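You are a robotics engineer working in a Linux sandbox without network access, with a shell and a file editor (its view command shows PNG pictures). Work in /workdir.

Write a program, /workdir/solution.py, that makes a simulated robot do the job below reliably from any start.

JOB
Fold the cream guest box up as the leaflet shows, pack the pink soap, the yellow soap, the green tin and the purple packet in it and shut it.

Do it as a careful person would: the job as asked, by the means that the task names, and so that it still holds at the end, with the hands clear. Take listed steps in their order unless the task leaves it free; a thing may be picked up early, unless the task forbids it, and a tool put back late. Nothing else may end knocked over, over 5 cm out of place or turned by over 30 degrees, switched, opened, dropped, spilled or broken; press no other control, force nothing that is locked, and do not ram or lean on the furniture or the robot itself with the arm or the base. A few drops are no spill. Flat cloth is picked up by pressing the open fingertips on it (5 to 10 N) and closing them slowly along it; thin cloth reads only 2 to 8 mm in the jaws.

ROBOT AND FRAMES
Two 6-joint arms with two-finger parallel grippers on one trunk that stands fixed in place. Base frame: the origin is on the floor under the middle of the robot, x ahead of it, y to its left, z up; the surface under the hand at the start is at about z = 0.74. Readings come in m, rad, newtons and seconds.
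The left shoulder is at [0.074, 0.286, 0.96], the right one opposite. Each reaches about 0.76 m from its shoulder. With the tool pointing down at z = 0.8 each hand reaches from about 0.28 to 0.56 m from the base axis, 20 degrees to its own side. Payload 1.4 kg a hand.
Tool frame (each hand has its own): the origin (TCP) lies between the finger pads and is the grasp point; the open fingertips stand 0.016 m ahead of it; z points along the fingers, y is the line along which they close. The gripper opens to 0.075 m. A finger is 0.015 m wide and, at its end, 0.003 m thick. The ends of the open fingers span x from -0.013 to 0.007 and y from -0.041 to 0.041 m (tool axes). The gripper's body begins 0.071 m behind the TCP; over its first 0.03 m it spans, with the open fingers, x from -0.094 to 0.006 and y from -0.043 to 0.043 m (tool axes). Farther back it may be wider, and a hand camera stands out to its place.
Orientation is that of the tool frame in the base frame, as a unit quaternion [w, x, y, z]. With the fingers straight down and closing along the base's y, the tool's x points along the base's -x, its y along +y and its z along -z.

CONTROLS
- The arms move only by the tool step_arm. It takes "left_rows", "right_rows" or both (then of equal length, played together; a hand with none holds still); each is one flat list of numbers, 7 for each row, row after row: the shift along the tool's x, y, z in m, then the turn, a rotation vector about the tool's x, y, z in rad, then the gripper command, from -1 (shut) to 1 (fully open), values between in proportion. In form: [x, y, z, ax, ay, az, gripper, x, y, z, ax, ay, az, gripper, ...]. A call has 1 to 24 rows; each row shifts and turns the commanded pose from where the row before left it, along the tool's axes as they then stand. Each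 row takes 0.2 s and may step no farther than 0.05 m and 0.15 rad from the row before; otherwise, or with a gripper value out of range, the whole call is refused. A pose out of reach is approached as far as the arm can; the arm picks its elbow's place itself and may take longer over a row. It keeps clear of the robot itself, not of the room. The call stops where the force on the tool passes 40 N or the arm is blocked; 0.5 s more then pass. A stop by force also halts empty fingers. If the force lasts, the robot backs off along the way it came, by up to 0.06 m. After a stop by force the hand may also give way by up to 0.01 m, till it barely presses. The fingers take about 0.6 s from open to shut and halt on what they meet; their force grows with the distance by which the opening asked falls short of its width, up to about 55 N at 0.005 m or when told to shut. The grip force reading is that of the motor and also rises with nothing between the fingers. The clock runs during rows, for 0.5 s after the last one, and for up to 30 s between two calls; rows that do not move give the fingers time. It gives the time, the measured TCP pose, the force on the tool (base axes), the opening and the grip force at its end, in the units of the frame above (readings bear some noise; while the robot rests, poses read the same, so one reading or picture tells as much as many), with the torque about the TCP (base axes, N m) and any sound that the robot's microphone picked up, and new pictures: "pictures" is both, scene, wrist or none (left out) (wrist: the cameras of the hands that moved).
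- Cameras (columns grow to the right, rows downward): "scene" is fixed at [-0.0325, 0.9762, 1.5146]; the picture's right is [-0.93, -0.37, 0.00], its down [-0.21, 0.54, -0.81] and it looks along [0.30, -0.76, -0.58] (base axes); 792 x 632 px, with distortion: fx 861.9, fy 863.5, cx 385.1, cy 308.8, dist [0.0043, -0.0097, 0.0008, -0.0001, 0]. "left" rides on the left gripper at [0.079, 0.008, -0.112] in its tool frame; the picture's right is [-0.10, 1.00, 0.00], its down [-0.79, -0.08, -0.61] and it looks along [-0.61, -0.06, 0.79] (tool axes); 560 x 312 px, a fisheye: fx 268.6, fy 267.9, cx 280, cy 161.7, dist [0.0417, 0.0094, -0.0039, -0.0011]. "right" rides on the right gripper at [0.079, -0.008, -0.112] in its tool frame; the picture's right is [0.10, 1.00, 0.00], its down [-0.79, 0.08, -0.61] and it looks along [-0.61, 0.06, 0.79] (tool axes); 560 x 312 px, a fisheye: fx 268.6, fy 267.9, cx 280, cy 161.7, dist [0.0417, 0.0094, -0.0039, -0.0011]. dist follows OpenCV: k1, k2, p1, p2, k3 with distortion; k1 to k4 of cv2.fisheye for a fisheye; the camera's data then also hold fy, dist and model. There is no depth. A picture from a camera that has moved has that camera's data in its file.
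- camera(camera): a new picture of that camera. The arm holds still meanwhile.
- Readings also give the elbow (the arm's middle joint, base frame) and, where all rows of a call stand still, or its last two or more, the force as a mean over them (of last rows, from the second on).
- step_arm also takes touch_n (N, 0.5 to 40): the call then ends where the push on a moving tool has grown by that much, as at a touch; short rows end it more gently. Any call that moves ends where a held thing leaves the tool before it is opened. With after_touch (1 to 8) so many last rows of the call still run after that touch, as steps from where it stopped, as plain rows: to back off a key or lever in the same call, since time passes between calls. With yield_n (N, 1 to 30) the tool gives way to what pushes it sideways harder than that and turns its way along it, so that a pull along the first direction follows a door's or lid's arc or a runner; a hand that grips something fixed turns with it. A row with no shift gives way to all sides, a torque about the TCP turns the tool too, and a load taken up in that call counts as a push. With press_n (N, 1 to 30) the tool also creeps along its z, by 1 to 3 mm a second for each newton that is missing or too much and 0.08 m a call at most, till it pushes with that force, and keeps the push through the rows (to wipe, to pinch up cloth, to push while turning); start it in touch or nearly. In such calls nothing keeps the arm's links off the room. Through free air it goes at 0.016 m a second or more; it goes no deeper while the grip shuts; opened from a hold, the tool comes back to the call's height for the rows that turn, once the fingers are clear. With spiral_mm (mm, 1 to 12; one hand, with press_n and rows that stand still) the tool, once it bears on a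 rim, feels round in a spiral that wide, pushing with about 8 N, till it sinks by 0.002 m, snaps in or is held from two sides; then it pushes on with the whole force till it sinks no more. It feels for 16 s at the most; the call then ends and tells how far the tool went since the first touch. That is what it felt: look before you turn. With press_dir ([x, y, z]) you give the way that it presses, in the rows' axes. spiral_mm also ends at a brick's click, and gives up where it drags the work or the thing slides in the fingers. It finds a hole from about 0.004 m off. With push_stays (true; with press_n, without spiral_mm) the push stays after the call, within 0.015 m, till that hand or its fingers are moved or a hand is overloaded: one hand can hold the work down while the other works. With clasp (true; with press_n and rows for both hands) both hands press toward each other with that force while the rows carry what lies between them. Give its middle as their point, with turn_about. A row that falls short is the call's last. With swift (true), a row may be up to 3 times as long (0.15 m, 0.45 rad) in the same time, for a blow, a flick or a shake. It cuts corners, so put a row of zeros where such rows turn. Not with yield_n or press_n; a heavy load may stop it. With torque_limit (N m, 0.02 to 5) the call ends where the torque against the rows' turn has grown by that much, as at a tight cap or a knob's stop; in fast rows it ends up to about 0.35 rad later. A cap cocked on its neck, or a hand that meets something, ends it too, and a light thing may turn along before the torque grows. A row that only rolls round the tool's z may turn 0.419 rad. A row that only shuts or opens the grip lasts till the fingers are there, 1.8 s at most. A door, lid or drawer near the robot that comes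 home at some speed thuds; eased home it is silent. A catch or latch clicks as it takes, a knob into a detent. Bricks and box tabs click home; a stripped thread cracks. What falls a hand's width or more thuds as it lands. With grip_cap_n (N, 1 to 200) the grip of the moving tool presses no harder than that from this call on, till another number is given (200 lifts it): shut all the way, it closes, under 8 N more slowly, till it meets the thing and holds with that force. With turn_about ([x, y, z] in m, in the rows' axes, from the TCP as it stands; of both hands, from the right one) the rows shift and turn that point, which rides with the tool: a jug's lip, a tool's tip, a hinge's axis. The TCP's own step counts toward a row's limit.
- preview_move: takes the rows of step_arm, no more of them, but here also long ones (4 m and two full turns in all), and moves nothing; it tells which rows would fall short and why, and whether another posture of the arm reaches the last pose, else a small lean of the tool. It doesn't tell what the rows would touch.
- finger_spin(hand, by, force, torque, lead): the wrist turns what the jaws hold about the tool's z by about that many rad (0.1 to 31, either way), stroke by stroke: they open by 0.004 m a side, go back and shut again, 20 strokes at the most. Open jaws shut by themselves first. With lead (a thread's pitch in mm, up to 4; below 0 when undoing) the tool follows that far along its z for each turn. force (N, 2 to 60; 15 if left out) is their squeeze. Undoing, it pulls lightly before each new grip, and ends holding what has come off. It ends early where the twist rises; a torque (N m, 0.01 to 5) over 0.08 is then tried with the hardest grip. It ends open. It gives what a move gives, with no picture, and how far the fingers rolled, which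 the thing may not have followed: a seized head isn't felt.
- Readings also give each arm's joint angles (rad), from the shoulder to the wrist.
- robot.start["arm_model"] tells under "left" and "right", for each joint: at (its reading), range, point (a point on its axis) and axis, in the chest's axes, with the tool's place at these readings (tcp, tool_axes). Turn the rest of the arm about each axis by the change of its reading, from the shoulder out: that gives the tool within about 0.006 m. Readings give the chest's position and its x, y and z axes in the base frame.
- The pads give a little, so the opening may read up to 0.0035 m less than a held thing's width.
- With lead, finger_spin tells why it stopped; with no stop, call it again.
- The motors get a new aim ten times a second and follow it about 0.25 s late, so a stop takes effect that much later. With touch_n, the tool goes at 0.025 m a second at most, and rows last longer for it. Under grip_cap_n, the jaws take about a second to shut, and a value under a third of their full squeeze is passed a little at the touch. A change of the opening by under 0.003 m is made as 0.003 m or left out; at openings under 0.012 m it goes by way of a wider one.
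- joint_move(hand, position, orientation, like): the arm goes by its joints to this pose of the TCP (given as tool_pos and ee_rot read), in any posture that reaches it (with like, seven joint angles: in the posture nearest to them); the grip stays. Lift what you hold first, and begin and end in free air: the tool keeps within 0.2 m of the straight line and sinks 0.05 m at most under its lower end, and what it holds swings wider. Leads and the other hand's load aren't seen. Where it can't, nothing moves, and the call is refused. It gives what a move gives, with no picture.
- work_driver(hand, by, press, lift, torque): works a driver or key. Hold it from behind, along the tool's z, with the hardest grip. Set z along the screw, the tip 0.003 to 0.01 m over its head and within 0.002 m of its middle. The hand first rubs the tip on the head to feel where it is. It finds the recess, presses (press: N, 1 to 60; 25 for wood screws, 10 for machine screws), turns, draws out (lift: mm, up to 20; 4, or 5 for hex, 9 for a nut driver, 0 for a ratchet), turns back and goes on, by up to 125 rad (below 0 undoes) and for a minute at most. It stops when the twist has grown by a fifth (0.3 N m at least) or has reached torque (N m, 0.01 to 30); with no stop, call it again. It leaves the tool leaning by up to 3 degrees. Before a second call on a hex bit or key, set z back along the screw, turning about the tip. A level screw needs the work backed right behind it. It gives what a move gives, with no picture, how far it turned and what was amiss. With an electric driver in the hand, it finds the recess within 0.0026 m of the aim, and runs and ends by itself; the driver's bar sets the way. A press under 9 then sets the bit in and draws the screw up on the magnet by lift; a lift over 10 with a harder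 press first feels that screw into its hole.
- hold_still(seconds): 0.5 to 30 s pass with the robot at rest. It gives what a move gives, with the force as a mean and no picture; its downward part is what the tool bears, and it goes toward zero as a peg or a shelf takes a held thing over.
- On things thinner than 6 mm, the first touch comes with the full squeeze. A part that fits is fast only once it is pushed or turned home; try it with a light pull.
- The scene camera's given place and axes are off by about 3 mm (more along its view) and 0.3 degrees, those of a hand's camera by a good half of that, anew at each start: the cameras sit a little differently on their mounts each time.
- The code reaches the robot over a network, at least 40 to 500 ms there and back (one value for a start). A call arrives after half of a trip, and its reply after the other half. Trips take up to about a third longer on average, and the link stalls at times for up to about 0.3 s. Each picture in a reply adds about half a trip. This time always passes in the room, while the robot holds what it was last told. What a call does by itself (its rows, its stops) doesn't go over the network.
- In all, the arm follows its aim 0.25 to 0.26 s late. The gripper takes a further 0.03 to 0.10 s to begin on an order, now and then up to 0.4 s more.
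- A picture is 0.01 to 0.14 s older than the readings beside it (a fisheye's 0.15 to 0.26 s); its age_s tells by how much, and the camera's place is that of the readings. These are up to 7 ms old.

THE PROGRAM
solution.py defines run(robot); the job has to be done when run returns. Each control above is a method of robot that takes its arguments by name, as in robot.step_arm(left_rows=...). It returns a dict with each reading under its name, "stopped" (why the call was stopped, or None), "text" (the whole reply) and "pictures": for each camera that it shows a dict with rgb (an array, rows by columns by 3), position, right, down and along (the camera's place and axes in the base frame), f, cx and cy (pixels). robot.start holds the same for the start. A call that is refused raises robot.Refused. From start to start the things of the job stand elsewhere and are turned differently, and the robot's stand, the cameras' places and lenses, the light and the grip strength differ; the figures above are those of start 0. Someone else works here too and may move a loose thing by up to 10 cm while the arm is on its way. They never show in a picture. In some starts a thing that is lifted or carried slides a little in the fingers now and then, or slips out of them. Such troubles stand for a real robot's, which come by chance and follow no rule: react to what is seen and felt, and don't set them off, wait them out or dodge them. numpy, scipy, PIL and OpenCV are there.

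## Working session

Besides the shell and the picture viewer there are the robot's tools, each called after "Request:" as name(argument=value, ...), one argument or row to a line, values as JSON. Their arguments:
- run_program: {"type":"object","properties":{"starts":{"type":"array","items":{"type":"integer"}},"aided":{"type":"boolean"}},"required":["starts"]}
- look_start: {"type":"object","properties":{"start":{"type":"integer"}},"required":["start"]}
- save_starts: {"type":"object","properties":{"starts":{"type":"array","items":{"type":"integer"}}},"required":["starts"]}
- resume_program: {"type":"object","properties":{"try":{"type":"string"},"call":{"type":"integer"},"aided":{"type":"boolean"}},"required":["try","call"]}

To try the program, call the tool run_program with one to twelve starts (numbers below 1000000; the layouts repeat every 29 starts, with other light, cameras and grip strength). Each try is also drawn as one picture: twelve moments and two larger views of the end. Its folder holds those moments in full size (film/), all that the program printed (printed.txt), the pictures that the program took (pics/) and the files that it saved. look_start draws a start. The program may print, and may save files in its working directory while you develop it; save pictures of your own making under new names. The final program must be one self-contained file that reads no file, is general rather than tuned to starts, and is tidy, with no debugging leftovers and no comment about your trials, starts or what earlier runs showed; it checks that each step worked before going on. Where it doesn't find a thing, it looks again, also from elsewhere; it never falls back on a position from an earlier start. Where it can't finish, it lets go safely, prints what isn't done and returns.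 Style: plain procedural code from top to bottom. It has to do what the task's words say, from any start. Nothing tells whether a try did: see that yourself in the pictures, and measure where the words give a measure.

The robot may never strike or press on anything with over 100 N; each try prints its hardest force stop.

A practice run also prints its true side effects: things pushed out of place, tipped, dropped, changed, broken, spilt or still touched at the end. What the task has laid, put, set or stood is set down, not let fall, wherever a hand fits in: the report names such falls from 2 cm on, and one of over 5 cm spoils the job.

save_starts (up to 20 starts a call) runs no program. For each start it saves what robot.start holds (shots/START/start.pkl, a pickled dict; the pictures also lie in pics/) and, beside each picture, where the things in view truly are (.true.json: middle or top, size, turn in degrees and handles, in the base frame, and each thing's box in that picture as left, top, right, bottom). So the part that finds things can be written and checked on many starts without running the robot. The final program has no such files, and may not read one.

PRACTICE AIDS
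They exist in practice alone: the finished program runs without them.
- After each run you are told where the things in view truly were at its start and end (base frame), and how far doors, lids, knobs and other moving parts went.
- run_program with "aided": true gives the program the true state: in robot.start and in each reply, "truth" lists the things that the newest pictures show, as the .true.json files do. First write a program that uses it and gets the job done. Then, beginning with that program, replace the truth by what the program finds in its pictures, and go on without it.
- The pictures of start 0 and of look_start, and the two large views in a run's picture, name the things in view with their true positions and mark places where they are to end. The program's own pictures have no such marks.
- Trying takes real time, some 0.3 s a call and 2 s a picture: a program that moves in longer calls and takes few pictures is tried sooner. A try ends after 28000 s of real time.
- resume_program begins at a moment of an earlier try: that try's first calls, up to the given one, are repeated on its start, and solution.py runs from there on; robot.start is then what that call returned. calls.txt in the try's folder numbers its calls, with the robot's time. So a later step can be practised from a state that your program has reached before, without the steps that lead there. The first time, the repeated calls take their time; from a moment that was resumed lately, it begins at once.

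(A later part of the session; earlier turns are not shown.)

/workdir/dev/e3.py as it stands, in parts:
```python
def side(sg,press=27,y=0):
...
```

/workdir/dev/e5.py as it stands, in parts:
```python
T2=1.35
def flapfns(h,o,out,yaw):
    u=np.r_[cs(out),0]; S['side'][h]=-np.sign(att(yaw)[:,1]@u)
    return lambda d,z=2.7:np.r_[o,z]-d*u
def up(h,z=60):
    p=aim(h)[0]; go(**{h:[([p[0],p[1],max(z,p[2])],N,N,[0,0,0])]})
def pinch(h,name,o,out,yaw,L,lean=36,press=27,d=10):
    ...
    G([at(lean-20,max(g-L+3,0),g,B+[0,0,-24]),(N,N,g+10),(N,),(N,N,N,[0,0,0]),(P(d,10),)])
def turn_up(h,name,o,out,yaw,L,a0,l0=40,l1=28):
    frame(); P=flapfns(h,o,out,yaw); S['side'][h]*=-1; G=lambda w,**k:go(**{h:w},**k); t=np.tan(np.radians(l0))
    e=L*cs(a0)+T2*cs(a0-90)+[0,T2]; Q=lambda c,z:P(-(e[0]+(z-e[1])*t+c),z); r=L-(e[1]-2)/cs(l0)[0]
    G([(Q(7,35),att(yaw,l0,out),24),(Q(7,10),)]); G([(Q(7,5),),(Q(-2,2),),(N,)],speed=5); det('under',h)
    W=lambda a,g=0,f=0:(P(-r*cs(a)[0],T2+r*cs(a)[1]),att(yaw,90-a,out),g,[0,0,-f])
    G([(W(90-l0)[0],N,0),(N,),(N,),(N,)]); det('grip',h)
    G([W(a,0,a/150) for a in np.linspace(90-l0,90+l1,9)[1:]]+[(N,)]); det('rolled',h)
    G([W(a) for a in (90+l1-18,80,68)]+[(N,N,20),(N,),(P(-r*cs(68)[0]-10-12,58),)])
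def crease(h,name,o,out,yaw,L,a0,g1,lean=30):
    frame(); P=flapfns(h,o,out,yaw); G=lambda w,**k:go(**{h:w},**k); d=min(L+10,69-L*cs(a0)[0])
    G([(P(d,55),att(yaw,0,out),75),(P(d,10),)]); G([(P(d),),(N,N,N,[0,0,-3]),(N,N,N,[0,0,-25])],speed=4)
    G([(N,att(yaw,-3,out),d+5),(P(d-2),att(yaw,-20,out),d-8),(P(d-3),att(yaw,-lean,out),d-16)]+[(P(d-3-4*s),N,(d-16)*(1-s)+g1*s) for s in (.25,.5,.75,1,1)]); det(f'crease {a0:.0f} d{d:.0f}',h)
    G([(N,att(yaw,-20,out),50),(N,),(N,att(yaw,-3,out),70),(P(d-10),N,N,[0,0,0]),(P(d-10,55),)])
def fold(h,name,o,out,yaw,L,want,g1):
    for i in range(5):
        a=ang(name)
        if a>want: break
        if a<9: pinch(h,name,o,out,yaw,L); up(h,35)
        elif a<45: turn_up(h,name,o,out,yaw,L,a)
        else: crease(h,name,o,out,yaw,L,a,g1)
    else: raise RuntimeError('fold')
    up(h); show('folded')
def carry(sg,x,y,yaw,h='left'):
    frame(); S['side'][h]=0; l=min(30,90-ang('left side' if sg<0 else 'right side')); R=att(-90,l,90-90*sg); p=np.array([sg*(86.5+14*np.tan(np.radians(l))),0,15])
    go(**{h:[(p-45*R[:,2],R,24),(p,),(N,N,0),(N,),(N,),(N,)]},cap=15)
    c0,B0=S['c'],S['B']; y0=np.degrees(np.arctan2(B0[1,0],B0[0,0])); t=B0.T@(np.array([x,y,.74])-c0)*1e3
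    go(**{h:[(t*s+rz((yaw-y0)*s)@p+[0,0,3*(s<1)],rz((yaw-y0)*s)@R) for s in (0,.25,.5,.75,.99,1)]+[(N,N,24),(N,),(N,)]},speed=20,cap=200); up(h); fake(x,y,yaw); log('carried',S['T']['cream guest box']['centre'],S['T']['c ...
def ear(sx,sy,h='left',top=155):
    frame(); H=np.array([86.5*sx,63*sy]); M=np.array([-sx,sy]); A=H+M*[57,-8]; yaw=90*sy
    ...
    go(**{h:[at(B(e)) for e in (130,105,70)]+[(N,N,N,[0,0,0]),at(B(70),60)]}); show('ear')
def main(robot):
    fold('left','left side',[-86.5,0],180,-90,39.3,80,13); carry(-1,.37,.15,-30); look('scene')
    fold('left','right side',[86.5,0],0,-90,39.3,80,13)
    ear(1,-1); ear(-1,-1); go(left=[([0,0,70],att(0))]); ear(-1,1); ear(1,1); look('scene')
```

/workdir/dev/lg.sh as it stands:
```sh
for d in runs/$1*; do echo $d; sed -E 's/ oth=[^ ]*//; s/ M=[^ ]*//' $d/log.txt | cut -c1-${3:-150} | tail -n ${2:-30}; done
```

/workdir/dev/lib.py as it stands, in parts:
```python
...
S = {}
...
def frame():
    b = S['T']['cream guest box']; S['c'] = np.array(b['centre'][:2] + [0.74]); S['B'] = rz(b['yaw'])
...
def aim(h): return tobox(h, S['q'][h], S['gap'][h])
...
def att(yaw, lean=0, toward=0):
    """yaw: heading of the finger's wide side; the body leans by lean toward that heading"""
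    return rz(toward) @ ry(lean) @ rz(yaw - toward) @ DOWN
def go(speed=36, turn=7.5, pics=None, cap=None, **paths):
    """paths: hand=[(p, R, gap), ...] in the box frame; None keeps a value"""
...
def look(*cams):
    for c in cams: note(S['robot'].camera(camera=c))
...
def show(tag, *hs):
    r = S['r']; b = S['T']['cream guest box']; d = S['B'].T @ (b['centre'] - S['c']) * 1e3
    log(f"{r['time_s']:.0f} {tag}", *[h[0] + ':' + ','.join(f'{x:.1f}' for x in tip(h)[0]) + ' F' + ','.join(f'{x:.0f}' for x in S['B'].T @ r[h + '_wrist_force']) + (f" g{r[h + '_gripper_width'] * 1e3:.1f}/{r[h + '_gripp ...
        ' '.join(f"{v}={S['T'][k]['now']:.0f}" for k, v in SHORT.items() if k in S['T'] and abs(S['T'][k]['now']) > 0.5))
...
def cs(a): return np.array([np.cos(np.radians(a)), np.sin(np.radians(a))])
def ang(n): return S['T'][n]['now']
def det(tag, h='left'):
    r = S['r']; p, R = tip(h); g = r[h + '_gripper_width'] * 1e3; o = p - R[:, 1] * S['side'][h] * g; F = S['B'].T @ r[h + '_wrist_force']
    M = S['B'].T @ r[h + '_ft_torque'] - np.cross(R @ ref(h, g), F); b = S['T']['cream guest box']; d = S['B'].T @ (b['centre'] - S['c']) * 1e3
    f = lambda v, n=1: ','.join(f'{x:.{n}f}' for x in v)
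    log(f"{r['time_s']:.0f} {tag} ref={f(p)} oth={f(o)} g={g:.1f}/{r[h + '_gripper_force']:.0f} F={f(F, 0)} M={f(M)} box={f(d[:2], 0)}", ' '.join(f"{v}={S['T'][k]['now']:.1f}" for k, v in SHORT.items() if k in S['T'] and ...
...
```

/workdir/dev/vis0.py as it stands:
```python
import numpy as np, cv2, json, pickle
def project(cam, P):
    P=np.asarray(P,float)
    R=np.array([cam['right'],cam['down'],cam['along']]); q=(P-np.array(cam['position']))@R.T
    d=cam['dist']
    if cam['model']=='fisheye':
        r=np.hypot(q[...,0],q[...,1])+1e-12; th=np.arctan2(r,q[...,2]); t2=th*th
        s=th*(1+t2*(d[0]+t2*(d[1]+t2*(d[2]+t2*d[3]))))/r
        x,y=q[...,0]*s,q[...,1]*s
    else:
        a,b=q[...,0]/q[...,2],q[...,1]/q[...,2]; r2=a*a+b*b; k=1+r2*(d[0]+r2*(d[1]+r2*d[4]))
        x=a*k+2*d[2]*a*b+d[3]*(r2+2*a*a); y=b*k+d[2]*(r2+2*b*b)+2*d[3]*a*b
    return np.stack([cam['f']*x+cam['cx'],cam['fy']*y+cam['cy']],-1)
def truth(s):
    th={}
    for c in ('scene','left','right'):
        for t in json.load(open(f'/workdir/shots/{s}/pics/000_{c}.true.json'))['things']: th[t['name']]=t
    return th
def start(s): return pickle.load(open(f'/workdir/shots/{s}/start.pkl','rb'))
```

```bash
cd /workdir; python3 - <<'E'
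s=open('dev/e5.py').read()
a=s.index('def turn_up'); b=s.index('def crease')
s=s[:a]+'''def turn_up(h,name,o,out,yaw,L,a0,l0=40,l1=28):
    frame(); P=flapfns(h,o,out,yaw); S['side'][h]*=-1; G=lambda w,**k:go(**{h:w},**k); t=np.tan(np.radians(l0))
    e=L*cs(a0)+T2*cs(a0-90)+[0,T2]; Q=lambda c,z:P(-(e[0]+(z-e[1])*t+c),z); r=L-(e[1]-2)/cs(l0)[0]
    G([(Q(7,35),att(yaw,l0,out),36 if l0<20 else 26),(Q(7,10),)]); G([(Q(7,5),),(Q(-2,2),),(N,)],speed=5); det(f'under {l0}',h)
    W=lambda a,g=0,f=0:(P(-r*cs(a)[0],T2+r*cs(a)[1]),att(yaw,90-a,out),g,[0,0,-f]); k=L-r; w=[]
    for g in (15,8,0):
        a=max(a0,np.degrees(np.arctan2(k,g))-l0); x=L*cs(a)-k*cs(90-l0); w.append((P(-x[0],T2+x[1]),N,g))
    G(w+[(N,)]*3); det('grip',h)
    if S['r'][h+'_gripper_width']<.0005 and ang(name)<40: G([(N,N,30)]); return
    G([W(a,0,a/150) for a in np.linspace(90-l0,90+l1,9)[1:]]+[(N,)]); det('rolled',h)
    G([W(a) for a in (90+l1-18,80,68)]+[(N,N,20),(N,),(P(-r*cs(68)[0]-10-12,58),)])
def pin(h,p,R,f=20):
    frame(); S['side'][h]=0; go(**{h:[([*p,70],R,0),([*p,12],)]}); go(**{h:[([*p,2.7],),(N,N,N,[0,0,-3]),(N,N,N,[0,0,-f])]},speed=5); show('pin',h)
def unpin(h):
    p=aim(h)[0]; go(**{h:[(N,N,N,[0,0,0]),([p[0],p[1],70],)]})
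def swing(h,name,o,out,yaw,L,k,a0,top):
    frame(); P=flapfns(h,o,out,yaw); S['side'][h]*=-1; G=lambda w,**k:go(**{h:w},**k); r=L-9; u=np.r_[cs(out),0]
    def W(a,m=1):
        M=m*k*np.radians(min(a-a0,.44*a+5))
        if a<=90: x=L*cs(a)+T2*cs(a-90)-[0,9]; F=-u*max(M/L*1e3/cs(a)[1],30*k*39/L*min(1,(100-a)/50))*m
        else: x=r*cs(a)+T2*cs(a-90); n=cs(a+90); F=(u*n[0]+[0,0,n[1]])*M/r*1e3
        return (P(-x[0],max(2,T2+x[1])),N,N,F)
    e=L*cs(a0)[0]+6; z=W(a0)[0][2]
    G([(P(-e,z+35),att(yaw,-4,out),48),(P(-e,z+8),)]); G([(P(-e,z),),W(a0,0),W(a0),(N,)],speed=5); det('push',h)
    G([W(a) for a in np.linspace(a0,90,9)[1:]]+[(N,)]); det('90',h)
    G([W(a) for a in np.linspace(90,top,8)[1:]]+[(N,)]); det(f'top {W(top)[0]} {W(top)[3]}',h)
    G([W(a,m) for a,m in zip(np.linspace(top,90,4)[1:],(.67,.33,0))]+[(P(-14,r),),(P(-14,55),)]); show('swung')
'''+s[b:]
s=s[:s.index('def main')]+'''def main(robot):
    ls=('left','left side',[-86.5,0],180,-90,39.3); rs=('left','right side',[86.5,20],0,-90,39.3)
    pinch(*ls); up('left',35)
    for l in (12,22,32,42):
        if ang('left side')<40: turn_up(*ls,ang('left side'),l)
    if ang('left side')<40: return
    carry(-1,.385,.15,0); pinch(*rs); up('left',35); pin('right',[-15,-48],att(-25,42,-115)); look('scene')
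    swing(*rs,.1,ang('right side'),146); swing('left','left side',[-86.5,20],180,-90,39.3,.1,ang('left side'),146); unpin('right'); look('scene')
'''
open('dev/e5.py','w').write(s)
E
cat dev/lib.py dev/e5.py > solution.py; sed -i 's/^    SEQ=.*/    ang=lambda n:15 if n=="right side" or S["robot"].n<12 else 58/' dev/dry.py; for s in 0 6 7; do timeout 100 python3 dev/dry.py $s | cut -c1-150 | tail -6; done
```

```text
call 38 arms,shelfL,shelfR,tableL,tableR [ -0.2 100.6  83.2  78.6  34. ] [array([-87.9,  20. ,  31.6]), array([-15. , -48. ,   2.7])]
call 39 arms,shelfL,shelfR,tableL,tableR [  0.  123.2  83.2  71.6  34. ] [array([-62.1,  20. ,  19.4]), array([-15. , -48. ,   2.7])]
call 40 arms,shelfL,shelfR,tableL,tableR [ -0.2 106.3  83.2  78.4  34. ] [array([-100.5,   20. ,   55. ]), array([-15. , -48. ,   2.7])]
call 41 arms,shelfL,shelfR,tableL,tableR [ -1.5 106.3  83.2 107.2  34. ] [array([-100.5,   20. ,   55. ]), array([-15., -48.,  70.])]
q [array([ 33.,  24., 116.,  45.,  87., -60.]), array([ 40.,  38., 106.,   1.,  73.,  73.])] apart 8
calls 41 time 85
call 38 arms,shelfL,shelfR,tableL,tableR [ -0.2 100.6  83.2  78.6  34. ] [array([-87.9,  20. ,  31.6]), array([-15. , -48. ,   2.7])]
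call 39 arms,shelfL,shelfR,tableL,tableR [  0.  123.2  83.2  71.6  34. ] [array([-62.1,  20. ,  19.4]), array([-15. , -48. ,   2.7])]
call 40 arms,shelfL,shelfR,tableL,tableR [ -0.2 106.3  83.2  78.4  34. ] [array([-100.5,   20. ,   55. ]), array([-15. , -48. ,   2.7])]
call 41 arms,shelfL,shelfR,tableL,tableR [ -1.5 106.3  83.2 107.2  34. ] [array([-100.5,   20. ,   55. ]), array([-15., -48.,  70.])]
q [array([ 31.,  24., 116.,  47.,  85., -58.]), array([ 42.,  35., 111.,  -7.,  73.,  73.])] apart -7
calls 41 time 83
call 38 arms,shelfL,shelfR,tableL,tableR [ -0.2 100.6  83.2  78.6  34. ] [array([-87.9,  20. ,  31.6]), array([-15. , -48. ,   2.7])]
call 39 arms,shelfL,shelfR,tableL,tableR [  0.  123.2  83.2  71.6  34. ] [array([-62.1,  20. ,  19.4]), array([-15. , -48. ,   2.7])]
call 40 arms,shelfL,shelfR,tableL,tableR [ -0.2 106.3  83.2  78.4  34. ] [array([-100.5,   20. ,   55. ]), array([-15. , -48. ,   2.7])]
call 41 arms,shelfL,shelfR,tableL,tableR [ -1.5 106.3  83.2 107.2  34. ] [array([-100.5,   20. ,   55. ]), array([-15., -48.,  70.])]
q [array([ 33.,  22., 118.,  43.,  87., -56.]), array([ 43.,  35., 110.,  -6.,  76.,  74.])] apart -6
calls 41 time 84
```

```bash
cd /workdir; sed -i "s/86.5,20\]/86.5,48]/g; s/pin('right',\[-15,-48\],att(-25,42,-115))/pin('right',[5,-50],att(-25,46,-110))/" dev/e5.py; cat dev/lib.py dev/e5.py > solution.py; for s in 0 6 7; do timeout 100 python3 dev/dry.py $s | cut -c1-150 | tail -6; done
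```

```text
call 16 arms,shelfL,shelfR,tableL,tableR [266.8   0.8 184.   50.6 297.8] [array([-94.6,   0. ,  15. ]), array([  -4. , -408.5,  241.2])]
q [array([ 21.,  42.,  91.,  39.,  93., -73.]), array([ 37.,  61., 107.,   4.,  76.,  69.])] apart 115
q [array([ 29.,  22., 120.,  44.,  87., -64.]), array([ 37.,  42., 103.,  -1.,  66.,  73.])] apart 43
calls 41 time 85
q [array([ 19.,  42.,  90.,  41.,  91., -71.]), array([ 39.,  58., 113.,  -5.,  75.,  69.])] apart 122
q [array([ 27.,  22., 119.,  46.,  85., -62.]), array([ 38.,  38., 109., -10.,  66.,  72.])] apart 30
calls 41 time 84
q [array([ 21.,  40.,  94.,  36.,  93., -69.]), array([ 39.,  58., 112.,  -4.,  78.,  70.])] apart 111
q [array([ 29.,  20., 122.,  42.,  88., -61.]), array([ 39.,  39., 108.,  -9.,  69.,  73.])] apart 30
calls 41 time 84
```

Request:
run_program(
  starts=[0,7],
  aided=true,
)

```text
start 0: the program ran to its end; ended at 103 s after 45 calls; force stops 0; side effects: none; picture: runs/031_start0/film.png
truly, at the start (base frame, m): cream guest box middle [0.377, 0.099, 0.741], turned -10.0 degrees; pink soap middle [0.31, -0.202, 0.756], turned -114.0 degrees; cream guest box inside top [0.377, 0.101, 0.743], turned -10.0 degrees; yellow soap middle [0.277, -0.279, 0.756], turned -114.0 degrees; green tin middle [0.38, -0.232, 0.755], turned -114.0 degrees; purple packet middle [0.346, -0.309, 0.756], turned -114.0 degrees; cream guest box left front ear middle [0.257, 0.032, 0.741], turned to -0.0 degrees (shut 90.0, open 0.0); cream guest box left side middle [0.272, 0.118, 0.741], turned to 0.0 degrees (shut 90.0, open 0.0); cream guest box front wall middle [0.362, 0.014, 0.741], turned to -0.0 degrees (shut 90.0, open 0.0); cream guest box wall top middle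 [0.358, -0.008, 0.741], turned to -0.0 degrees (shut 90.0, open 0.0); cream guest box inner wall middle [0.354, -0.03, 0.741], turned to 0.0 degrees (shut 90.0, open 0.0); cherry wood tray middle [0.328, -0.256, 0.746], turned -114.0 degrees; cream guest box left back ear middle [0.287, 0.202, 0.741], turned to 0.0 degrees (shut 90.0, open 0.0); cream guest box back wall middle [0.392, 0.184, 0.741], turned to -0.0 degrees (shut 90.0, open 0.0); cream guest box right front ear middle [0.466, -0.005, 0.741], turned to -0.0 degrees (shut 90.0, open 0.0); cream guest box right side middle [0.481, 0.081, 0.741], turned to 0.0 degrees (shut 90.0, open 0.0)
truly, at the end (base frame, m): cream guest box middle [0.385, 0.148, 0.742], turned 1.0 degrees; pink soap middle [0.31, -0.202, 0.756], turned -114.0 degrees; cream guest box inside top [0.385, 0.15, 0.743], turned 1.0 degrees; yellow soap middle [0.277, -0.279, 0.756], turned -114.0 degrees; green tin middle [0.38, -0.232, 0.755], turned -114.0 degrees; purple packet middle [0.346, -0.309, 0.756], turned -114.0 degrees; cream guest box left back ear middle [0.291, 0.233, 0.76], turned to -1.2 degrees (shut 90.0, open 0.0); cream guest box left side middle [0.292, 0.147, 0.76], turned to 70.8 degrees (shut 90.0, open 0.0); cream guest box front wall middle [0.386, 0.062, 0.742], turned to -0.0 degrees (shut 90.0, open 0.0); cream guest box wall top middle [0.386, 0.039, 0.742], turned to -0.0 degrees (shut 90.0, open 0.0); cream guest box back wall middle [0.384, 0.234, 0.742], turned to 0.1 degrees (shut 90.0, open 0.0); cream guest box inner wall middle [0.386, 0.016, 0.742], turned to -0.0 degrees (shut 90.0, open 0.0); cream guest box right front ear middle [0.479, 0.062, 0.76], turned to -0.9 degrees (shut 90.0,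 open 0.0); cream guest box left front ear middle [0.292, 0.06, 0.76], turned to -1.1 degrees (shut 90.0, open 0.0); cream guest box right side middle [0.478, 0.149, 0.76], turned to 70.0 degrees (shut 90.0, open 0.0); cream guest box left lid wing middle [0.287, 0.317, 0.742], turned to 0.1 degrees (shut 90.0, open 0.0)
truly, parts that move: cream guest box left front ear turns from 90 (shut) to 0 (open) degrees: -0 at the start, -2.5 to -0 on the way, -1.1 at the end; cream guest box left side turns from 90 (shut) to 0 (open) degrees: 0 at the start, 0 to 135.8 on the way, 70.8 at the end; cream guest box front wall turns from 90 (shut) to 0 (open) degrees: -0 at the start, -0 to 0.2 on the way, -0 at the end; cream guest box wall top turns from 90 (shut) to 0 (open) degrees: -0 at the start, -0 to -0 on the way, -0 at the end; cream guest box inner wall turns from 90 (shut) to 0 (open) degrees: 0 at the start, 0 to 0 on the way, -0 at the end; cream guest box left back ear turns from 90 (shut) to 0 (open) degrees: 0 at the start, -2.5 to 0 on the way, -1.2 at the end; cream guest box back wall turns from 90 (shut) to 0 (open) degrees: -0 at the start, -0.1 to 0.3 on the way, 0.1 at the end; cream guest box right front ear turns from 90 (shut) to 0 (open) degrees: -0 at the start, -0.9 to 0.1 on the way, -0.9 at the end

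start 7: the program ran to its end; ended at 44 s after 26 calls; force stops 1, the hardest at 40 N; side effects: none; picture: runs/031_start7/film.png
truly, at the start (base frame, m): cream guest box middle [0.403, 0.089, 0.741], turned 25.0 degrees; pink soap middle [0.398, -0.178, 0.756], turned -123.0 degrees; cream guest box inside top [0.403, 0.091, 0.743], turned 25.0 degrees; yellow soap middle [0.352, -0.249, 0.756], turned -123.0 degrees; green tin middle [0.462, -0.219, 0.755], turned -123.0 degrees; purple packet middle [0.416, -0.29, 0.756], turned -123.0 degrees; cream guest box left side middle [0.307, 0.045, 0.741], turned to 0.0 degrees (shut 90.0, open 0.0); cream guest box left back ear middle [0.272, 0.123, 0.741], turned to 0.0 degrees (shut 90.0, open 0.0); cherry wood tray middle [0.407, -0.234, 0.746], turned -123.0 degrees; cream guest box back wall middle [0.368, 0.168, 0.741], turned to -0.0 degrees (shut 90.0, open 0.0); cream guest box left front ear middle [0.344, -0.034, 0.741], turned to -0.0 degrees (shut 90.0, open 0.0); cream guest box front wall middle [0.439, 0.011, 0.741], turned to -0.0 degrees (shut 90.0, open 0.0); cream guest box wall top middle [0.449, -0.01, 0.741], turned to -0.0 degrees (shut 90.0, open 0.0); cream guest box left lid wing middle [0.245, 0.203, 0.741], turned to 0.0 degrees (shut 90.0, open 0.0); cream guest box inner wall middle [0.458, -0.03, 0.741], turned to 0.0 degrees (shut 90.0, open 0.0); cream guest box lid middle [0.334, 0.241, 0.741], turned to 0.0 degrees (shut 90.0, open 0.0)
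truly, at the end (base frame, m): cream guest box middle [0.42, 0.1, 0.742], turned 27.0 degrees; pink soap middle [0.398, -0.178, 0.756], turned -123.0 degrees; cream guest box inside top [0.419, 0.102, 0.743], turned 27.0 degrees; yellow soap middle [0.352, -0.249, 0.756], turned -123.0 degrees; green tin middle [0.462, -0.219, 0.755], turned -123.0 degrees; purple packet middle [0.416, -0.29, 0.756], turned -123.0 degrees; cream guest box left side middle [0.325, 0.053, 0.742], turned to -0.1 degrees (shut 90.0, open 0.0); cream guest box left front ear middle [0.364, -0.025, 0.742], turned to 0.6 degrees (shut 90.0, open 0.0); cream guest box left back ear middle [0.287, 0.13, 0.742], turned to 0.5 degrees (shut 90.0, open 0.0); cream guest box front wall middle [0.458, 0.023, 0.742], turned to -0.0 degrees (shut 90.0, open 0.0); cream guest box back wall middle [0.381, 0.178, 0.742], turned to -0.0 degrees (shut 90.0, open 0.0); cream guest box wall top middle [0.468, 0.003, 0.742], turned to -0.0 degrees (shut 90.0, open 0.0); cream guest box left lid wing middle [0.258, 0.209, 0.742], turned to 0.0 degrees (shut 90.0, open 0.0); cream guest box inner wall middle [0.479, -0.017, 0.742], turned to 0.0 degrees (shut 90.0, open 0.0); cream guest box lid middle [0.345, 0.25, 0.742], turned to 0.0 degrees (shut 90.0, open 0.0); cherry wood tray middle [0.407, -0.234, 0.746], turned -123.0 degrees
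truly, parts that move: cream guest box left side turns from 90 (shut) to 0 (open) degrees: 0 at the start, -0.1 to 0.8 on the way, -0.1 at the end; cream guest box left back ear turns from 90 (shut) to 0 (open) degrees: 0 at the start, 0 to 0.5 on the way, 0.5 at the end; cream guest box back wall turns from 90 (shut) to 0 (open) degrees: -0 at the start, -0 to -0 on the way, -0 at the end; cream guest box left front ear turns from 90 (shut) to 0 (open) degrees: -0 at the start, -0 to 0.6 on the way, 0.6 at the end; cream guest box front wall turns from 90 (shut) to 0 (open) degrees: -0 at the start, -0 to -0 on the way, -0 at the end; cream guest box wall top turns from 90 (shut) to 0 (open) degrees: -0 at the start, -0 to -0 on the way, -0 at the end; cream guest box left lid wing turns from 90 (shut) to 0 (open) degrees: 0 at the start, 0 to 0 on the way, 0 at the end; cream guest box inner wall turns from 90 (shut) to 0 (open) degrees: 0 at the start, 0 to 0 on the way, 0 at the end
```

```bash
cd /workdir; sh dev/lg.sh 031
```

```text
runs/031_start0
14 lift 16 ref=-79.6,0.2,4.7 g=42.2/0 F=-2,2,27 box=0,0 LS=8.2
22 under 12 ref=-122.8,-0.5,1.2 g=36.2/0 F=-1,0,1 box=1,0 LS=8.2
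25 grip ref=-93.5,-0.6,37.2 g=3.7/55 F=-0,0,-0 box=27,-1 LS=23.2 RS=0.7
28 rolled ref=-70.0,0.1,36.0 g=3.7/55 F=-1,1,3 box=35,-0 LS=67.2 RS=1.4
34 under 22 ref=-112.0,-0.6,1.4 g=26.2/0 F=-1,0,1 box=0,0 LS=32.5 RS=1.3
36 grip ref=-92.2,-0.5,19.4 g=2.4/23 F=-0,-1,-1 box=2,0 LS=65.4 RS=1.3
39 rolled ref=-77.5,-0.2,17.7 g=2.6/23 F=-2,1,0 box=4,1 LS=116.2 RS=1.3
carried [0.387, 0.148, 0.742] 0.0
65 lift 20 ref=77.2,48.1,2.7 g=42.0/9 F=2,-2,25 box=0,0 LS=59.7 RS=38.3
76 pin r:4.7,-51.8,1.9 F-3,-6,26 LS=60 RS=16
81 push ref=124.3,47.3,6.5 g=46.9/1 F=4,0,1 box=0,0 LS=59.7 RS=15.3
84 90 ref=99.5,47.7,34.8 g=47.3/2 F=8,-0,-1 box=0,0 LS=59.7 RS=71.3
86 top [62.1 48.  19.4] [-2.2  0.  -3.3] ref=65.3,47.2,23.9 g=47.1/1 F=3,0,4 box=0,0 LS=59.7 RS=134.6 rfe=-0.8 rbe=-0.8
88 swung LS=60 RS=70 rfe=-1 rbe=-1
92 push ref=-102.4,46.6,24.6 g=46.9/0 F=-2,-1,1 box=0,0 LS=68.5 RS=70.1 rfe=-0.9 rbe=-0.9
95 90 ref=-88.7,46.9,30.2 g=46.9/0 F=-2,0,1 box=0,0 LS=88.6 RS=70.1 rfe=-0.9 rbe=-0.9
98 top [-62.1  48.   19.4] [ 2.2 -0.  -3.3] ref=-65.5,46.8,22.3 g=47.3/2 F=-4,0,6 box=0,0 LS=135.8 RS=70.1 lfe=-2.5 rfe=-0.9 lbe=-2.5 rbe=-0.9
99 swung LS=71 RS=70 lfe=-1 rfe=-1 lbe=-1 rbe=-1
runs/031_start7
   !! ['stopped in row 2 (left hand): the force on the tool passed its limit at 40 N (the readings are from after the stop); the commanded pose is now
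14 lift 0 ref=-86.2,1.8,3.8 g=35.8/0 F=-3,2,28 box=5,1 
21 under 12 ref=-134.7,0.8,-0.3 g=36.4/1 F=-2,0,2 box=0,0 
23 grip ref=-127.9,-1.5,0.9 g=0.0/45 F=1,0,-0 box=7,0 
28 under 22 ref=-136.6,0.6,0.5 g=27.2/1 F=-3,0,6 box=0,0 
30 grip ref=-126.8,-1.6,1.9 g=0.0/45 F=1,-0,2 box=2,1 lfe=0.6
34 under 32 ref=-138.0,-1.4,0.9 g=27.2/0 F=-6,0,5 box=0,0 lfe=0.6
36 grip ref=-128.6,0.0,0.7 g=0.0/45 F=1,2,2 box=0,0 lfe=0.6
40 under 42 ref=-137.7,-2.5,1.6 g=26.9/0 F=-9,-1,6 box=0,0 lfe=0.6
43 grip ref=-129.6,-2.0,1.1 g=0.0/45 F=1,1,0 box=0,0 lfe=0.6
```

```bash
cd /workdir
python3 - <<'E'
s=open('dev/e5.py').read()
s=s[:s.index('def main')]+'''def lift(h,name,o,out,yaw,L,f):
    frame(); P=flapfns(h,o,out,yaw); S['side'][h]*=-1; G=lambda w,**k:go(**{h:w},**k); u=np.r_[cs(out),0]
    G([(P(-L-5,50),att(yaw,-5,out),60),(P(-L-5,10),)]); G([(P(-L-5,0),),(N,N,N,[0,0,-2])],speed=4); det('down',h)
    G([(P(-L,0),N,N,-u*f+[0,0,-2]),(N,),(N,)]); det(f'push {f}',h)
    for a,g in ((6,1),(20,.8),(40,.55)):
        x=L*cs(a)+T2*cs(a-90); G([(P(-x[0],x[1]+T2),N,N,-u*f*g)],speed=2.5); det(f'a {a}',h)
    G([(P(-L,12),N,N,[0,0,0]),(P(-L-8,15),),(P(-L-8,50),)]); show('lifted')
def main(robot):
    ls=('left','left side',[-86.5,48],180,-90,39.3); rs=('left','right side',[86.5,48],0,-90,39.3)
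    go(left=[([0,120,120],)]); pin('right',[5,-50],att(-25,46,-110))
    for fl in (ls,rs):
        for f in (4,7,10):
            if ang(fl[1])<5: lift(*fl,f)
        if ang(fl[1])>5: swing(*fl,.16,ang(fl[1]),148)
    unpin('right')
'''
open('dev/e5.py','w').write(s)
E
cat dev/lib.py dev/e5.py > solution.py; for s in 0 6 7; do timeout 100 python3 dev/dry.py $s | cut -c1-150 | tail -4; done
```

```text
calls 14 time 35
calls 14 time 34
calls 14 time 33
```

Request:
run_program(
  starts=[6,7],
  aided=true,
)

```text
start 6: the program ran to its end; ended at 73 s after 46 calls; force stops 0; side effects: none; picture: runs/032_start6/film.png
truly, at the start (base frame, m): cream guest box middle [0.41, 0.105, 0.741], turned 7.0 degrees; pink soap middle [0.299, -0.165, 0.756], turned -81.0 degrees; cream guest box inside top [0.409, 0.107, 0.743], turned 7.0 degrees; yellow soap middle [0.313, -0.248, 0.756], turned -81.0 degrees; green tin middle [0.374, -0.153, 0.755], turned -81.0 degrees; purple packet middle [0.388, -0.236, 0.756], turned -81.0 degrees; cream guest box left side middle [0.304, 0.093, 0.741], turned to 0.0 degrees (shut 90.0, open 0.0); cream guest box left front ear middle [0.315, 0.006, 0.741], turned to -0.0 degrees (shut 90.0, open 0.0); cream guest box left back ear middle [0.294, 0.178, 0.741], turned to 0.0 degrees (shut 90.0, open 0.0); cream guest box front wall middle [0.42, 0.02, 0.741], turned to -0.0 degrees (shut 90.0, open 0.0); cream guest box wall top middle [0.422, -0.003, 0.741], turned to -0.0 degrees (shut 90.0, open 0.0); cream guest box inner wall middle [0.425, -0.025, 0.741], turned to 0.0 degrees (shut 90.0, open 0.0); cream guest box back wall middle [0.399, 0.191, 0.741], turned to -0.0 degrees (shut 90.0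, open 0.0); cherry wood tray middle [0.343, -0.2, 0.746], turned -81.0 degrees; cream guest box left lid wing middle [0.294, 0.262, 0.741], turned to 0.0 degrees (shut 90.0, open 0.0); cream guest box lid middle [0.39, 0.271, 0.741], turned to 0.0 degrees (shut 90.0, open 0.0)
truly, at the end (base frame, m): cream guest box middle [0.407, 0.105, 0.742], turned 7.0 degrees; pink soap middle [0.299, -0.165, 0.756], turned -81.0 degrees; cream guest box inside top [0.407, 0.106, 0.743], turned 7.0 degrees; yellow soap middle [0.313, -0.248, 0.756], turned -81.0 degrees; green tin middle [0.374, -0.153, 0.755], turned -81.0 degrees; purple packet middle [0.388, -0.236, 0.756], turned -81.0 degrees; cream guest box right back ear middle [0.502, 0.203, 0.742], turned to 0.0 degrees (shut 90.0, open 0.0); cream guest box right side middle [0.512, 0.118, 0.742], turned to 0.0 degrees (shut 90.0, open 0.0); cream guest box front wall middle [0.418, 0.019, 0.742], turned to 0.1 degrees (shut 90.0, open 0.0); cream guest box wall top middle [0.42, -0.004, 0.742], turned to -0.0 degrees (shut 90.0, open 0.0); cream guest box inner wall middle [0.423, -0.026, 0.742], turned to -0.0 degrees (shut 90.0, open 0.0); cream guest box back wall middle [0.396, 0.19, 0.742], turned to -0.0 degrees (shut 90.0, open 0.0); cream guest box right front ear middle [0.523, 0.031, 0.742], turned to 0.0 degrees (shut 90.0, open 0.0); cream guest box right lid wing middle [0.482, 0.285, 0.742], turned to 0.0 degrees (shut 90.0, open 0.0); cream guest box left front ear middle [0.313, 0.005, 0.742], turned to 0.1 degrees (shut 90.0, open 0.0); cream guest box left side middle [0.302, 0.092, 0.742], turned to 1.2 degrees (shut 90.0, open 0.0)
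truly, parts that move: cream guest box left side turns from 90 (shut) to 0 (open) degrees: 0 at the start, 0 to 1.2 on the way, 1.2 at the end; cream guest box left front ear turns from 90 (shut) to 0 (open) degrees: -0 at the start, -0 to 0.1 on the way, 0.1 at the end; cream guest box left back ear turns from 90 (shut) to 0 (open) degrees: 0 at the start, 0 to 0.1 on the way, 0.1 at the end; cream guest box front wall turns from 90 (shut) to 0 (open) degrees: -0 at the start, -0 to 0.1 on the way, 0.1 at the end; cream guest box wall top turns from 90 (shut) to 0 (open) degrees: -0 at the start, -0 to -0 on the way, -0 at the end; cream guest box inner wall turns from 90 (shut) to 0 (open) degrees: 0 at the start, 0 to 0 on the way, -0 at the end; cream guest box back wall turns from 90 (shut) to 0 (open) degrees: -0 at the start, -0 to -0 on the way, -0 at the end; cream guest box left lid wing turns from 90 (shut) to 0 (open) degrees: 0 at the start, 0 to 0 on the way, 0 at the end

start 7: the program ran to its end; ended at 76 s after 46 calls; force stops 0; side effects: none; picture: runs/032_start7/film.png
truly, at the start (base frame, m): cream guest box middle [0.403, 0.089, 0.741], turned 25.0 degrees; pink soap middle [0.398, -0.178, 0.756], turned -123.0 degrees; cream guest box inside top [0.403, 0.091, 0.743], turned 25.0 degrees; yellow soap middle [0.352, -0.249, 0.756], turned -123.0 degrees; green tin middle [0.462, -0.219, 0.755], turned -123.0 degrees; purple packet middle [0.416, -0.29, 0.756], turned -123.0 degrees; cream guest box left side middle [0.307, 0.045, 0.741], turned to 0.0 degrees (shut 90.0, open 0.0); cream guest box left back ear middle [0.272, 0.123, 0.741], turned to 0.0 degrees (shut 90.0, open 0.0); cherry wood tray middle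 [0.407, -0.234, 0.746], turned -123.0 degrees; cream guest box back wall middle [0.368, 0.168, 0.741], turned to -0.0 degrees (shut 90.0, open 0.0); cream guest box left front ear middle [0.344, -0.034, 0.741], turned to -0.0 degrees (shut 90.0, open 0.0); cream guest box front wall middle [0.439, 0.011, 0.741], turned to -0.0 degrees (shut 90.0, open 0.0); cream guest box wall top middle [0.449, -0.01, 0.741], turned to -0.0 degrees (shut 90.0, open 0.0); cream guest box left lid wing middle [0.245, 0.203, 0.741], turned to 0.0 degrees (shut 90.0, open 0.0); cream guest box inner wall middle [0.458, -0.03, 0.741], turned to 0.0 degrees (shut 90.0, open 0.0); cream guest box lid middle [0.334, 0.241, 0.741], turned to 0.0 degrees (shut 90.0, open 0.0)
truly, at the end (base frame, m): cream guest box middle [0.4, 0.088, 0.742], turned 25.0 degrees; pink soap middle [0.398, -0.178, 0.756], turned -123.0 degrees; cream guest box inside top [0.399, 0.09, 0.743], turned 25.0 degrees; yellow soap middle [0.352, -0.249, 0.756], turned -123.0 degrees; green tin middle [0.462, -0.219, 0.755], turned -123.0 degrees; purple packet middle [0.416, -0.29, 0.756], turned -123.0 degrees; cream guest box right back ear middle [0.46, 0.21, 0.742], turned to -0.0 degrees (shut 90.0, open 0.0); cream guest box right side middle [0.497, 0.133, 0.742], turned to -0.0 degrees (shut 90.0, open 0.0); cream guest box front wall middle [0.436, 0.01, 0.742], turned to 0.1 degrees (shut 90.0, open 0.0); cream guest box wall top middle [0.446, -0.011, 0.742], turned to -0.0 degrees (shut 90.0, open 0.0); cream guest box inner wall middle [0.455, -0.031, 0.742], turned to 0.0 degrees (shut 90.0, open 0.0); cream guest box back wall middle [0.364, 0.167, 0.742], turned to -0.1 degrees (shut 90.0, open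 0.0); cream guest box right front ear middle [0.533, 0.053, 0.742], turned to 0.1 degrees (shut 90.0, open 0.0); cream guest box right lid wing middle [0.416, 0.283, 0.742], turned to 0.0 degrees (shut 90.0, open 0.0); cream guest box left front ear middle [0.341, -0.036, 0.742], turned to 0.0 degrees (shut 90.0, open 0.0); cream guest box left side middle [0.304, 0.044, 0.742], turned to 0.1 degrees (shut 90.0, open 0.0)
truly, parts that move: cream guest box left side turns from 90 (shut) to 0 (open) degrees: 0 at the start, 0 to 0.1 on the way, 0.1 at the end; cream guest box left back ear turns from 90 (shut) to 0 (open) degrees: 0 at the start, 0 to 0 on the way, 0 at the end; cream guest box back wall turns from 90 (shut) to 0 (open) degrees: -0 at the start, -0.1 to -0 on the way, -0.1 at the end; cream guest box left front ear turns from 90 (shut) to 0 (open) degrees: -0 at the start, -0 to -0 on the way, 0 at the end; cream guest box front wall turns from 90 (shut) to 0 (open) degrees: -0 at the start, -0 to 0.1 on the way, 0.1 at the end; cream guest box wall top turns from 90 (shut) to 0 (open) degrees: -0 at the start, -0 to -0 on the way, -0 at the end; cream guest box left lid wing turns from 90 (shut) to 0 (open) degrees: 0 at the start, 0 to 0 on the way, 0 at the end; cream guest box inner wall turns from 90 (shut) to 0 (open) degrees: 0 at the start, 0 to 0 on the way, 0 at the end
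```

```bash
cd /workdir; sh dev/lg.sh 032 36 110
```

```text
runs/032_start6
12 down ref=-132.1,48.3,7.5 g=60.8/0 F=-3,0,8 box=0,0 
14 push 4 ref=-110.4,43.5,3.9 g=60.8/0 F=-3,1,3 box=0,0 
15 a 6 ref=-97.5,37.2,5.0 g=60.8/0 F=1,-2,-1 box=0,0 
16 a 20 ref=-99.8,39.6,14.2 g=60.8/0 F=0,-1,-1 box=0,0 
18 a 40 ref=-100.7,42.6,25.1 g=60.8/0 F=-0,-1,-1 box=0,0 
19 lifted 
22 down ref=-132.9,47.3,7.6 g=60.8/0 F=-3,-0,9 box=0,0 
24 push 7 ref=-93.0,37.7,2.0 g=61.2/1 F=-2,1,2 box=0,0 
24 a 6 ref=-82.3,34.2,6.3 g=60.8/0 F=0,0,0 box=0,0 
26 a 20 ref=-81.3,34.1,14.1 g=60.8/0 F=1,-1,-1 box=0,0 
28 a 40 ref=-88.2,40.2,26.1 g=60.8/0 F=-2,2,1 box=0,0 
29 lifted 
32 down ref=-132.6,47.5,7.5 g=60.8/0 F=-3,0,10 box=0,0 
34 push 10 ref=-52.2,24.0,4.3 g=60.8/0 F=-1,-1,0 box=-0,-1 
35 a 6 ref=-50.8,23.2,11.3 g=60.8/0 F=0,0,-0 box=-0,-1 
36 a 20 ref=-62.6,30.2,17.4 g=60.8/0 F=-0,-1,0 box=-0,-1 
38 a 40 ref=-77.0,36.5,26.5 g=60.8/0 F=1,-1,-1 box=-0,-1 
40 lifted 
43 down ref=130.3,49.7,7.9 g=60.8/0 F=-2,1,7 box=0,0 
45 push 4 ref=123.9,49.3,8.0 g=60.5/0 F=5,-1,8 box=0,0 
46 a 6 ref=106.1,54.6,4.3 g=60.8/0 F=0,1,1 box=0,0 
47 a 20 ref=97.5,58.2,3.6 g=60.8/0 F=-1,0,-0 box=0,0 
49 a 40 ref=98.7,53.9,17.5 g=60.8/0 F=1,-1,-1 box=0,1 
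50 lifted 
53 down ref=129.3,50.1,7.9 g=60.8/0 F=-1,0,6 box=0,0 
54 push 7 ref=110.2,49.8,5.1 g=60.5/0 F=6,0,5 box=-0,-1 
56 a 6 ref=92.2,54.4,3.3 g=61.2/1 F=4,-2,2 box=-0,-1 
57 a 20 ref=87.7,55.9,3.5 g=60.8/0 F=2,-2,-1 box=-0,-1 
59 a 40 ref=84.8,55.9,14.2 g=60.8/0 F=2,-1,-1 box=-0,-1 
60 lifted 
63 down ref=129.3,51.5,7.6 g=60.8/0 F=-0,0,6 box=0,0 
64 push 10 ref=94.8,49.9,3.6 g=61.6/2 F=5,-0,6 box=-1,0 
66 a 6 ref=68.3,59.4,3.6 g=61.2/0 F=6,-2,5 box=-1,0 
67 a 20 ref=66.8,58.4,3.1 g=60.8/0 F=-2,2,2 box=-1,0 
69 a 40 ref=70.8,58.4,10.4 g=60.8/0 F=1,-2,-1 box=-1,0 
70 lifted 
runs/032_start7
12 down ref=-131.4,49.5,7.4 g=60.2/0 F=-0,-0,8 box=0,0 
13 push 4 ref=-128.5,50.3,7.2 g=59.9/0 F=-6,2,8 box=0,0 
14 a 6 ref=-108.9,44.4,5.3 g=60.2/0 F=-0,-0,-1 box=1,-0 
16 a 20 ref=-107.3,41.4,12.2 g=60.2/0 F=1,-1,0 box=1,-0 
18 a 40 ref=-105.3,44.4,25.2 g=60.2/0 F=-1,0,-0 box=1,-0 
19 lifted 
22 down ref=-132.7,48.0,7.6 g=60.2/0 F=-2,2,8 box=0,0 
24 push 7 ref=-100.8,40.8,2.1 g=60.5/1 F=-3,2,4 box=0,0 
25 a 6 ref=-92.3,37.7,3.8 g=60.2/0 F=1,-3,-2 box=0,0 
26 a 20 ref=-91.2,37.2,13.8 g=60.2/0 F=1,-0,-0 box=0,0 
28 a 40 ref=-96.3,41.9,25.8 g=60.2/0 F=1,-2,-0 box=0,0 
29 lifted 
32 down ref=-132.7,49.8,7.4 g=60.2/0 F=-1,1,8 box=0,0 
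34 push 10 ref=-72.1,28.5,2.6 g=60.5/0 F=-0,-0,3 box=0,0 
35 a 6 ref=-71.7,29.7,4.5 g=60.2/0 F=0,0,-1 box=0,0 
37 a 20 ref=-77.8,35.3,14.2 g=60.2/0 F=-1,0,-2 box=0,0 
39 a 40 ref=-85.7,37.9,26.0 g=60.2/0 F=1,-1,-1 box=0,0 
40 lifted 
44 down ref=129.6,47.1,8.3 g=60.2/0 F=1,-1,6 box=0,0 
46 push 4 ref=121.6,47.7,7.3 g=60.2/0 F=3,-2,4 box=0,0 
47 a 6 ref=104.1,55.1,4.2 g=60.2/0 F=-1,2,1 box=0,0 
48 a 20 ref=101.5,57.8,7.1 g=60.2/0 F=-2,3,0 box=0,0 
50 a 40 ref=101.7,53.9,20.0 g=60.2/0 F=1,-2,-2 box=0,0 
52 lifted 
54 down ref=130.3,49.1,8.3 g=60.2/0 F=2,-1,7 box=0,0 
56 push 7 ref=104.7,49.8,3.4 g=60.2/0 F=3,-2,3 box=-1,0 
57 a 6 ref=85.5,57.4,4.1 g=60.2/0 F=0,0,2 box=-1,0 
59 a 20 ref=83.8,58.7,3.5 g=60.2/0 F=-1,1,1 box=-1,0 
60 a 40 ref=88.9,56.8,18.2 g=60.2/0 F=2,-1,-1 box=-1,0 
62 lifted 
65 down ref=129.6,48.4,8.0 g=60.2/0 F=-1,1,7 box=0,0 
67 push 10 ref=97.0,48.5,3.2 g=60.8/2 F=4,-2,5 box=0,0 
68 a 6 ref=85.7,52.5,3.6 g=60.5/1 F=3,-2,4 box=0,0 
69 a 20 ref=72.8,61.2,4.1 g=60.2/0 F=-0,-1,0 box=0,0 
71 a 40 ref=77.3,60.6,14.9 g=60.2/0 F=-2,2,1 box=0,0 
73 lifted 
```

```bash
cd /workdir; sed -i 's/att(yaw,-5,out),60/att(yaw,7,out),60/; s/att(yaw,-4,out),48/att(yaw,5,out),48/' dev/e5.py; cat dev/lib.py dev/e5.py > solution.py; for s in 0 7; do timeout 100 python3 dev/dry.py $s | cut -c1-150 | tail -3; done
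```

```text
calls 14 time 35
calls 14 time 33
```

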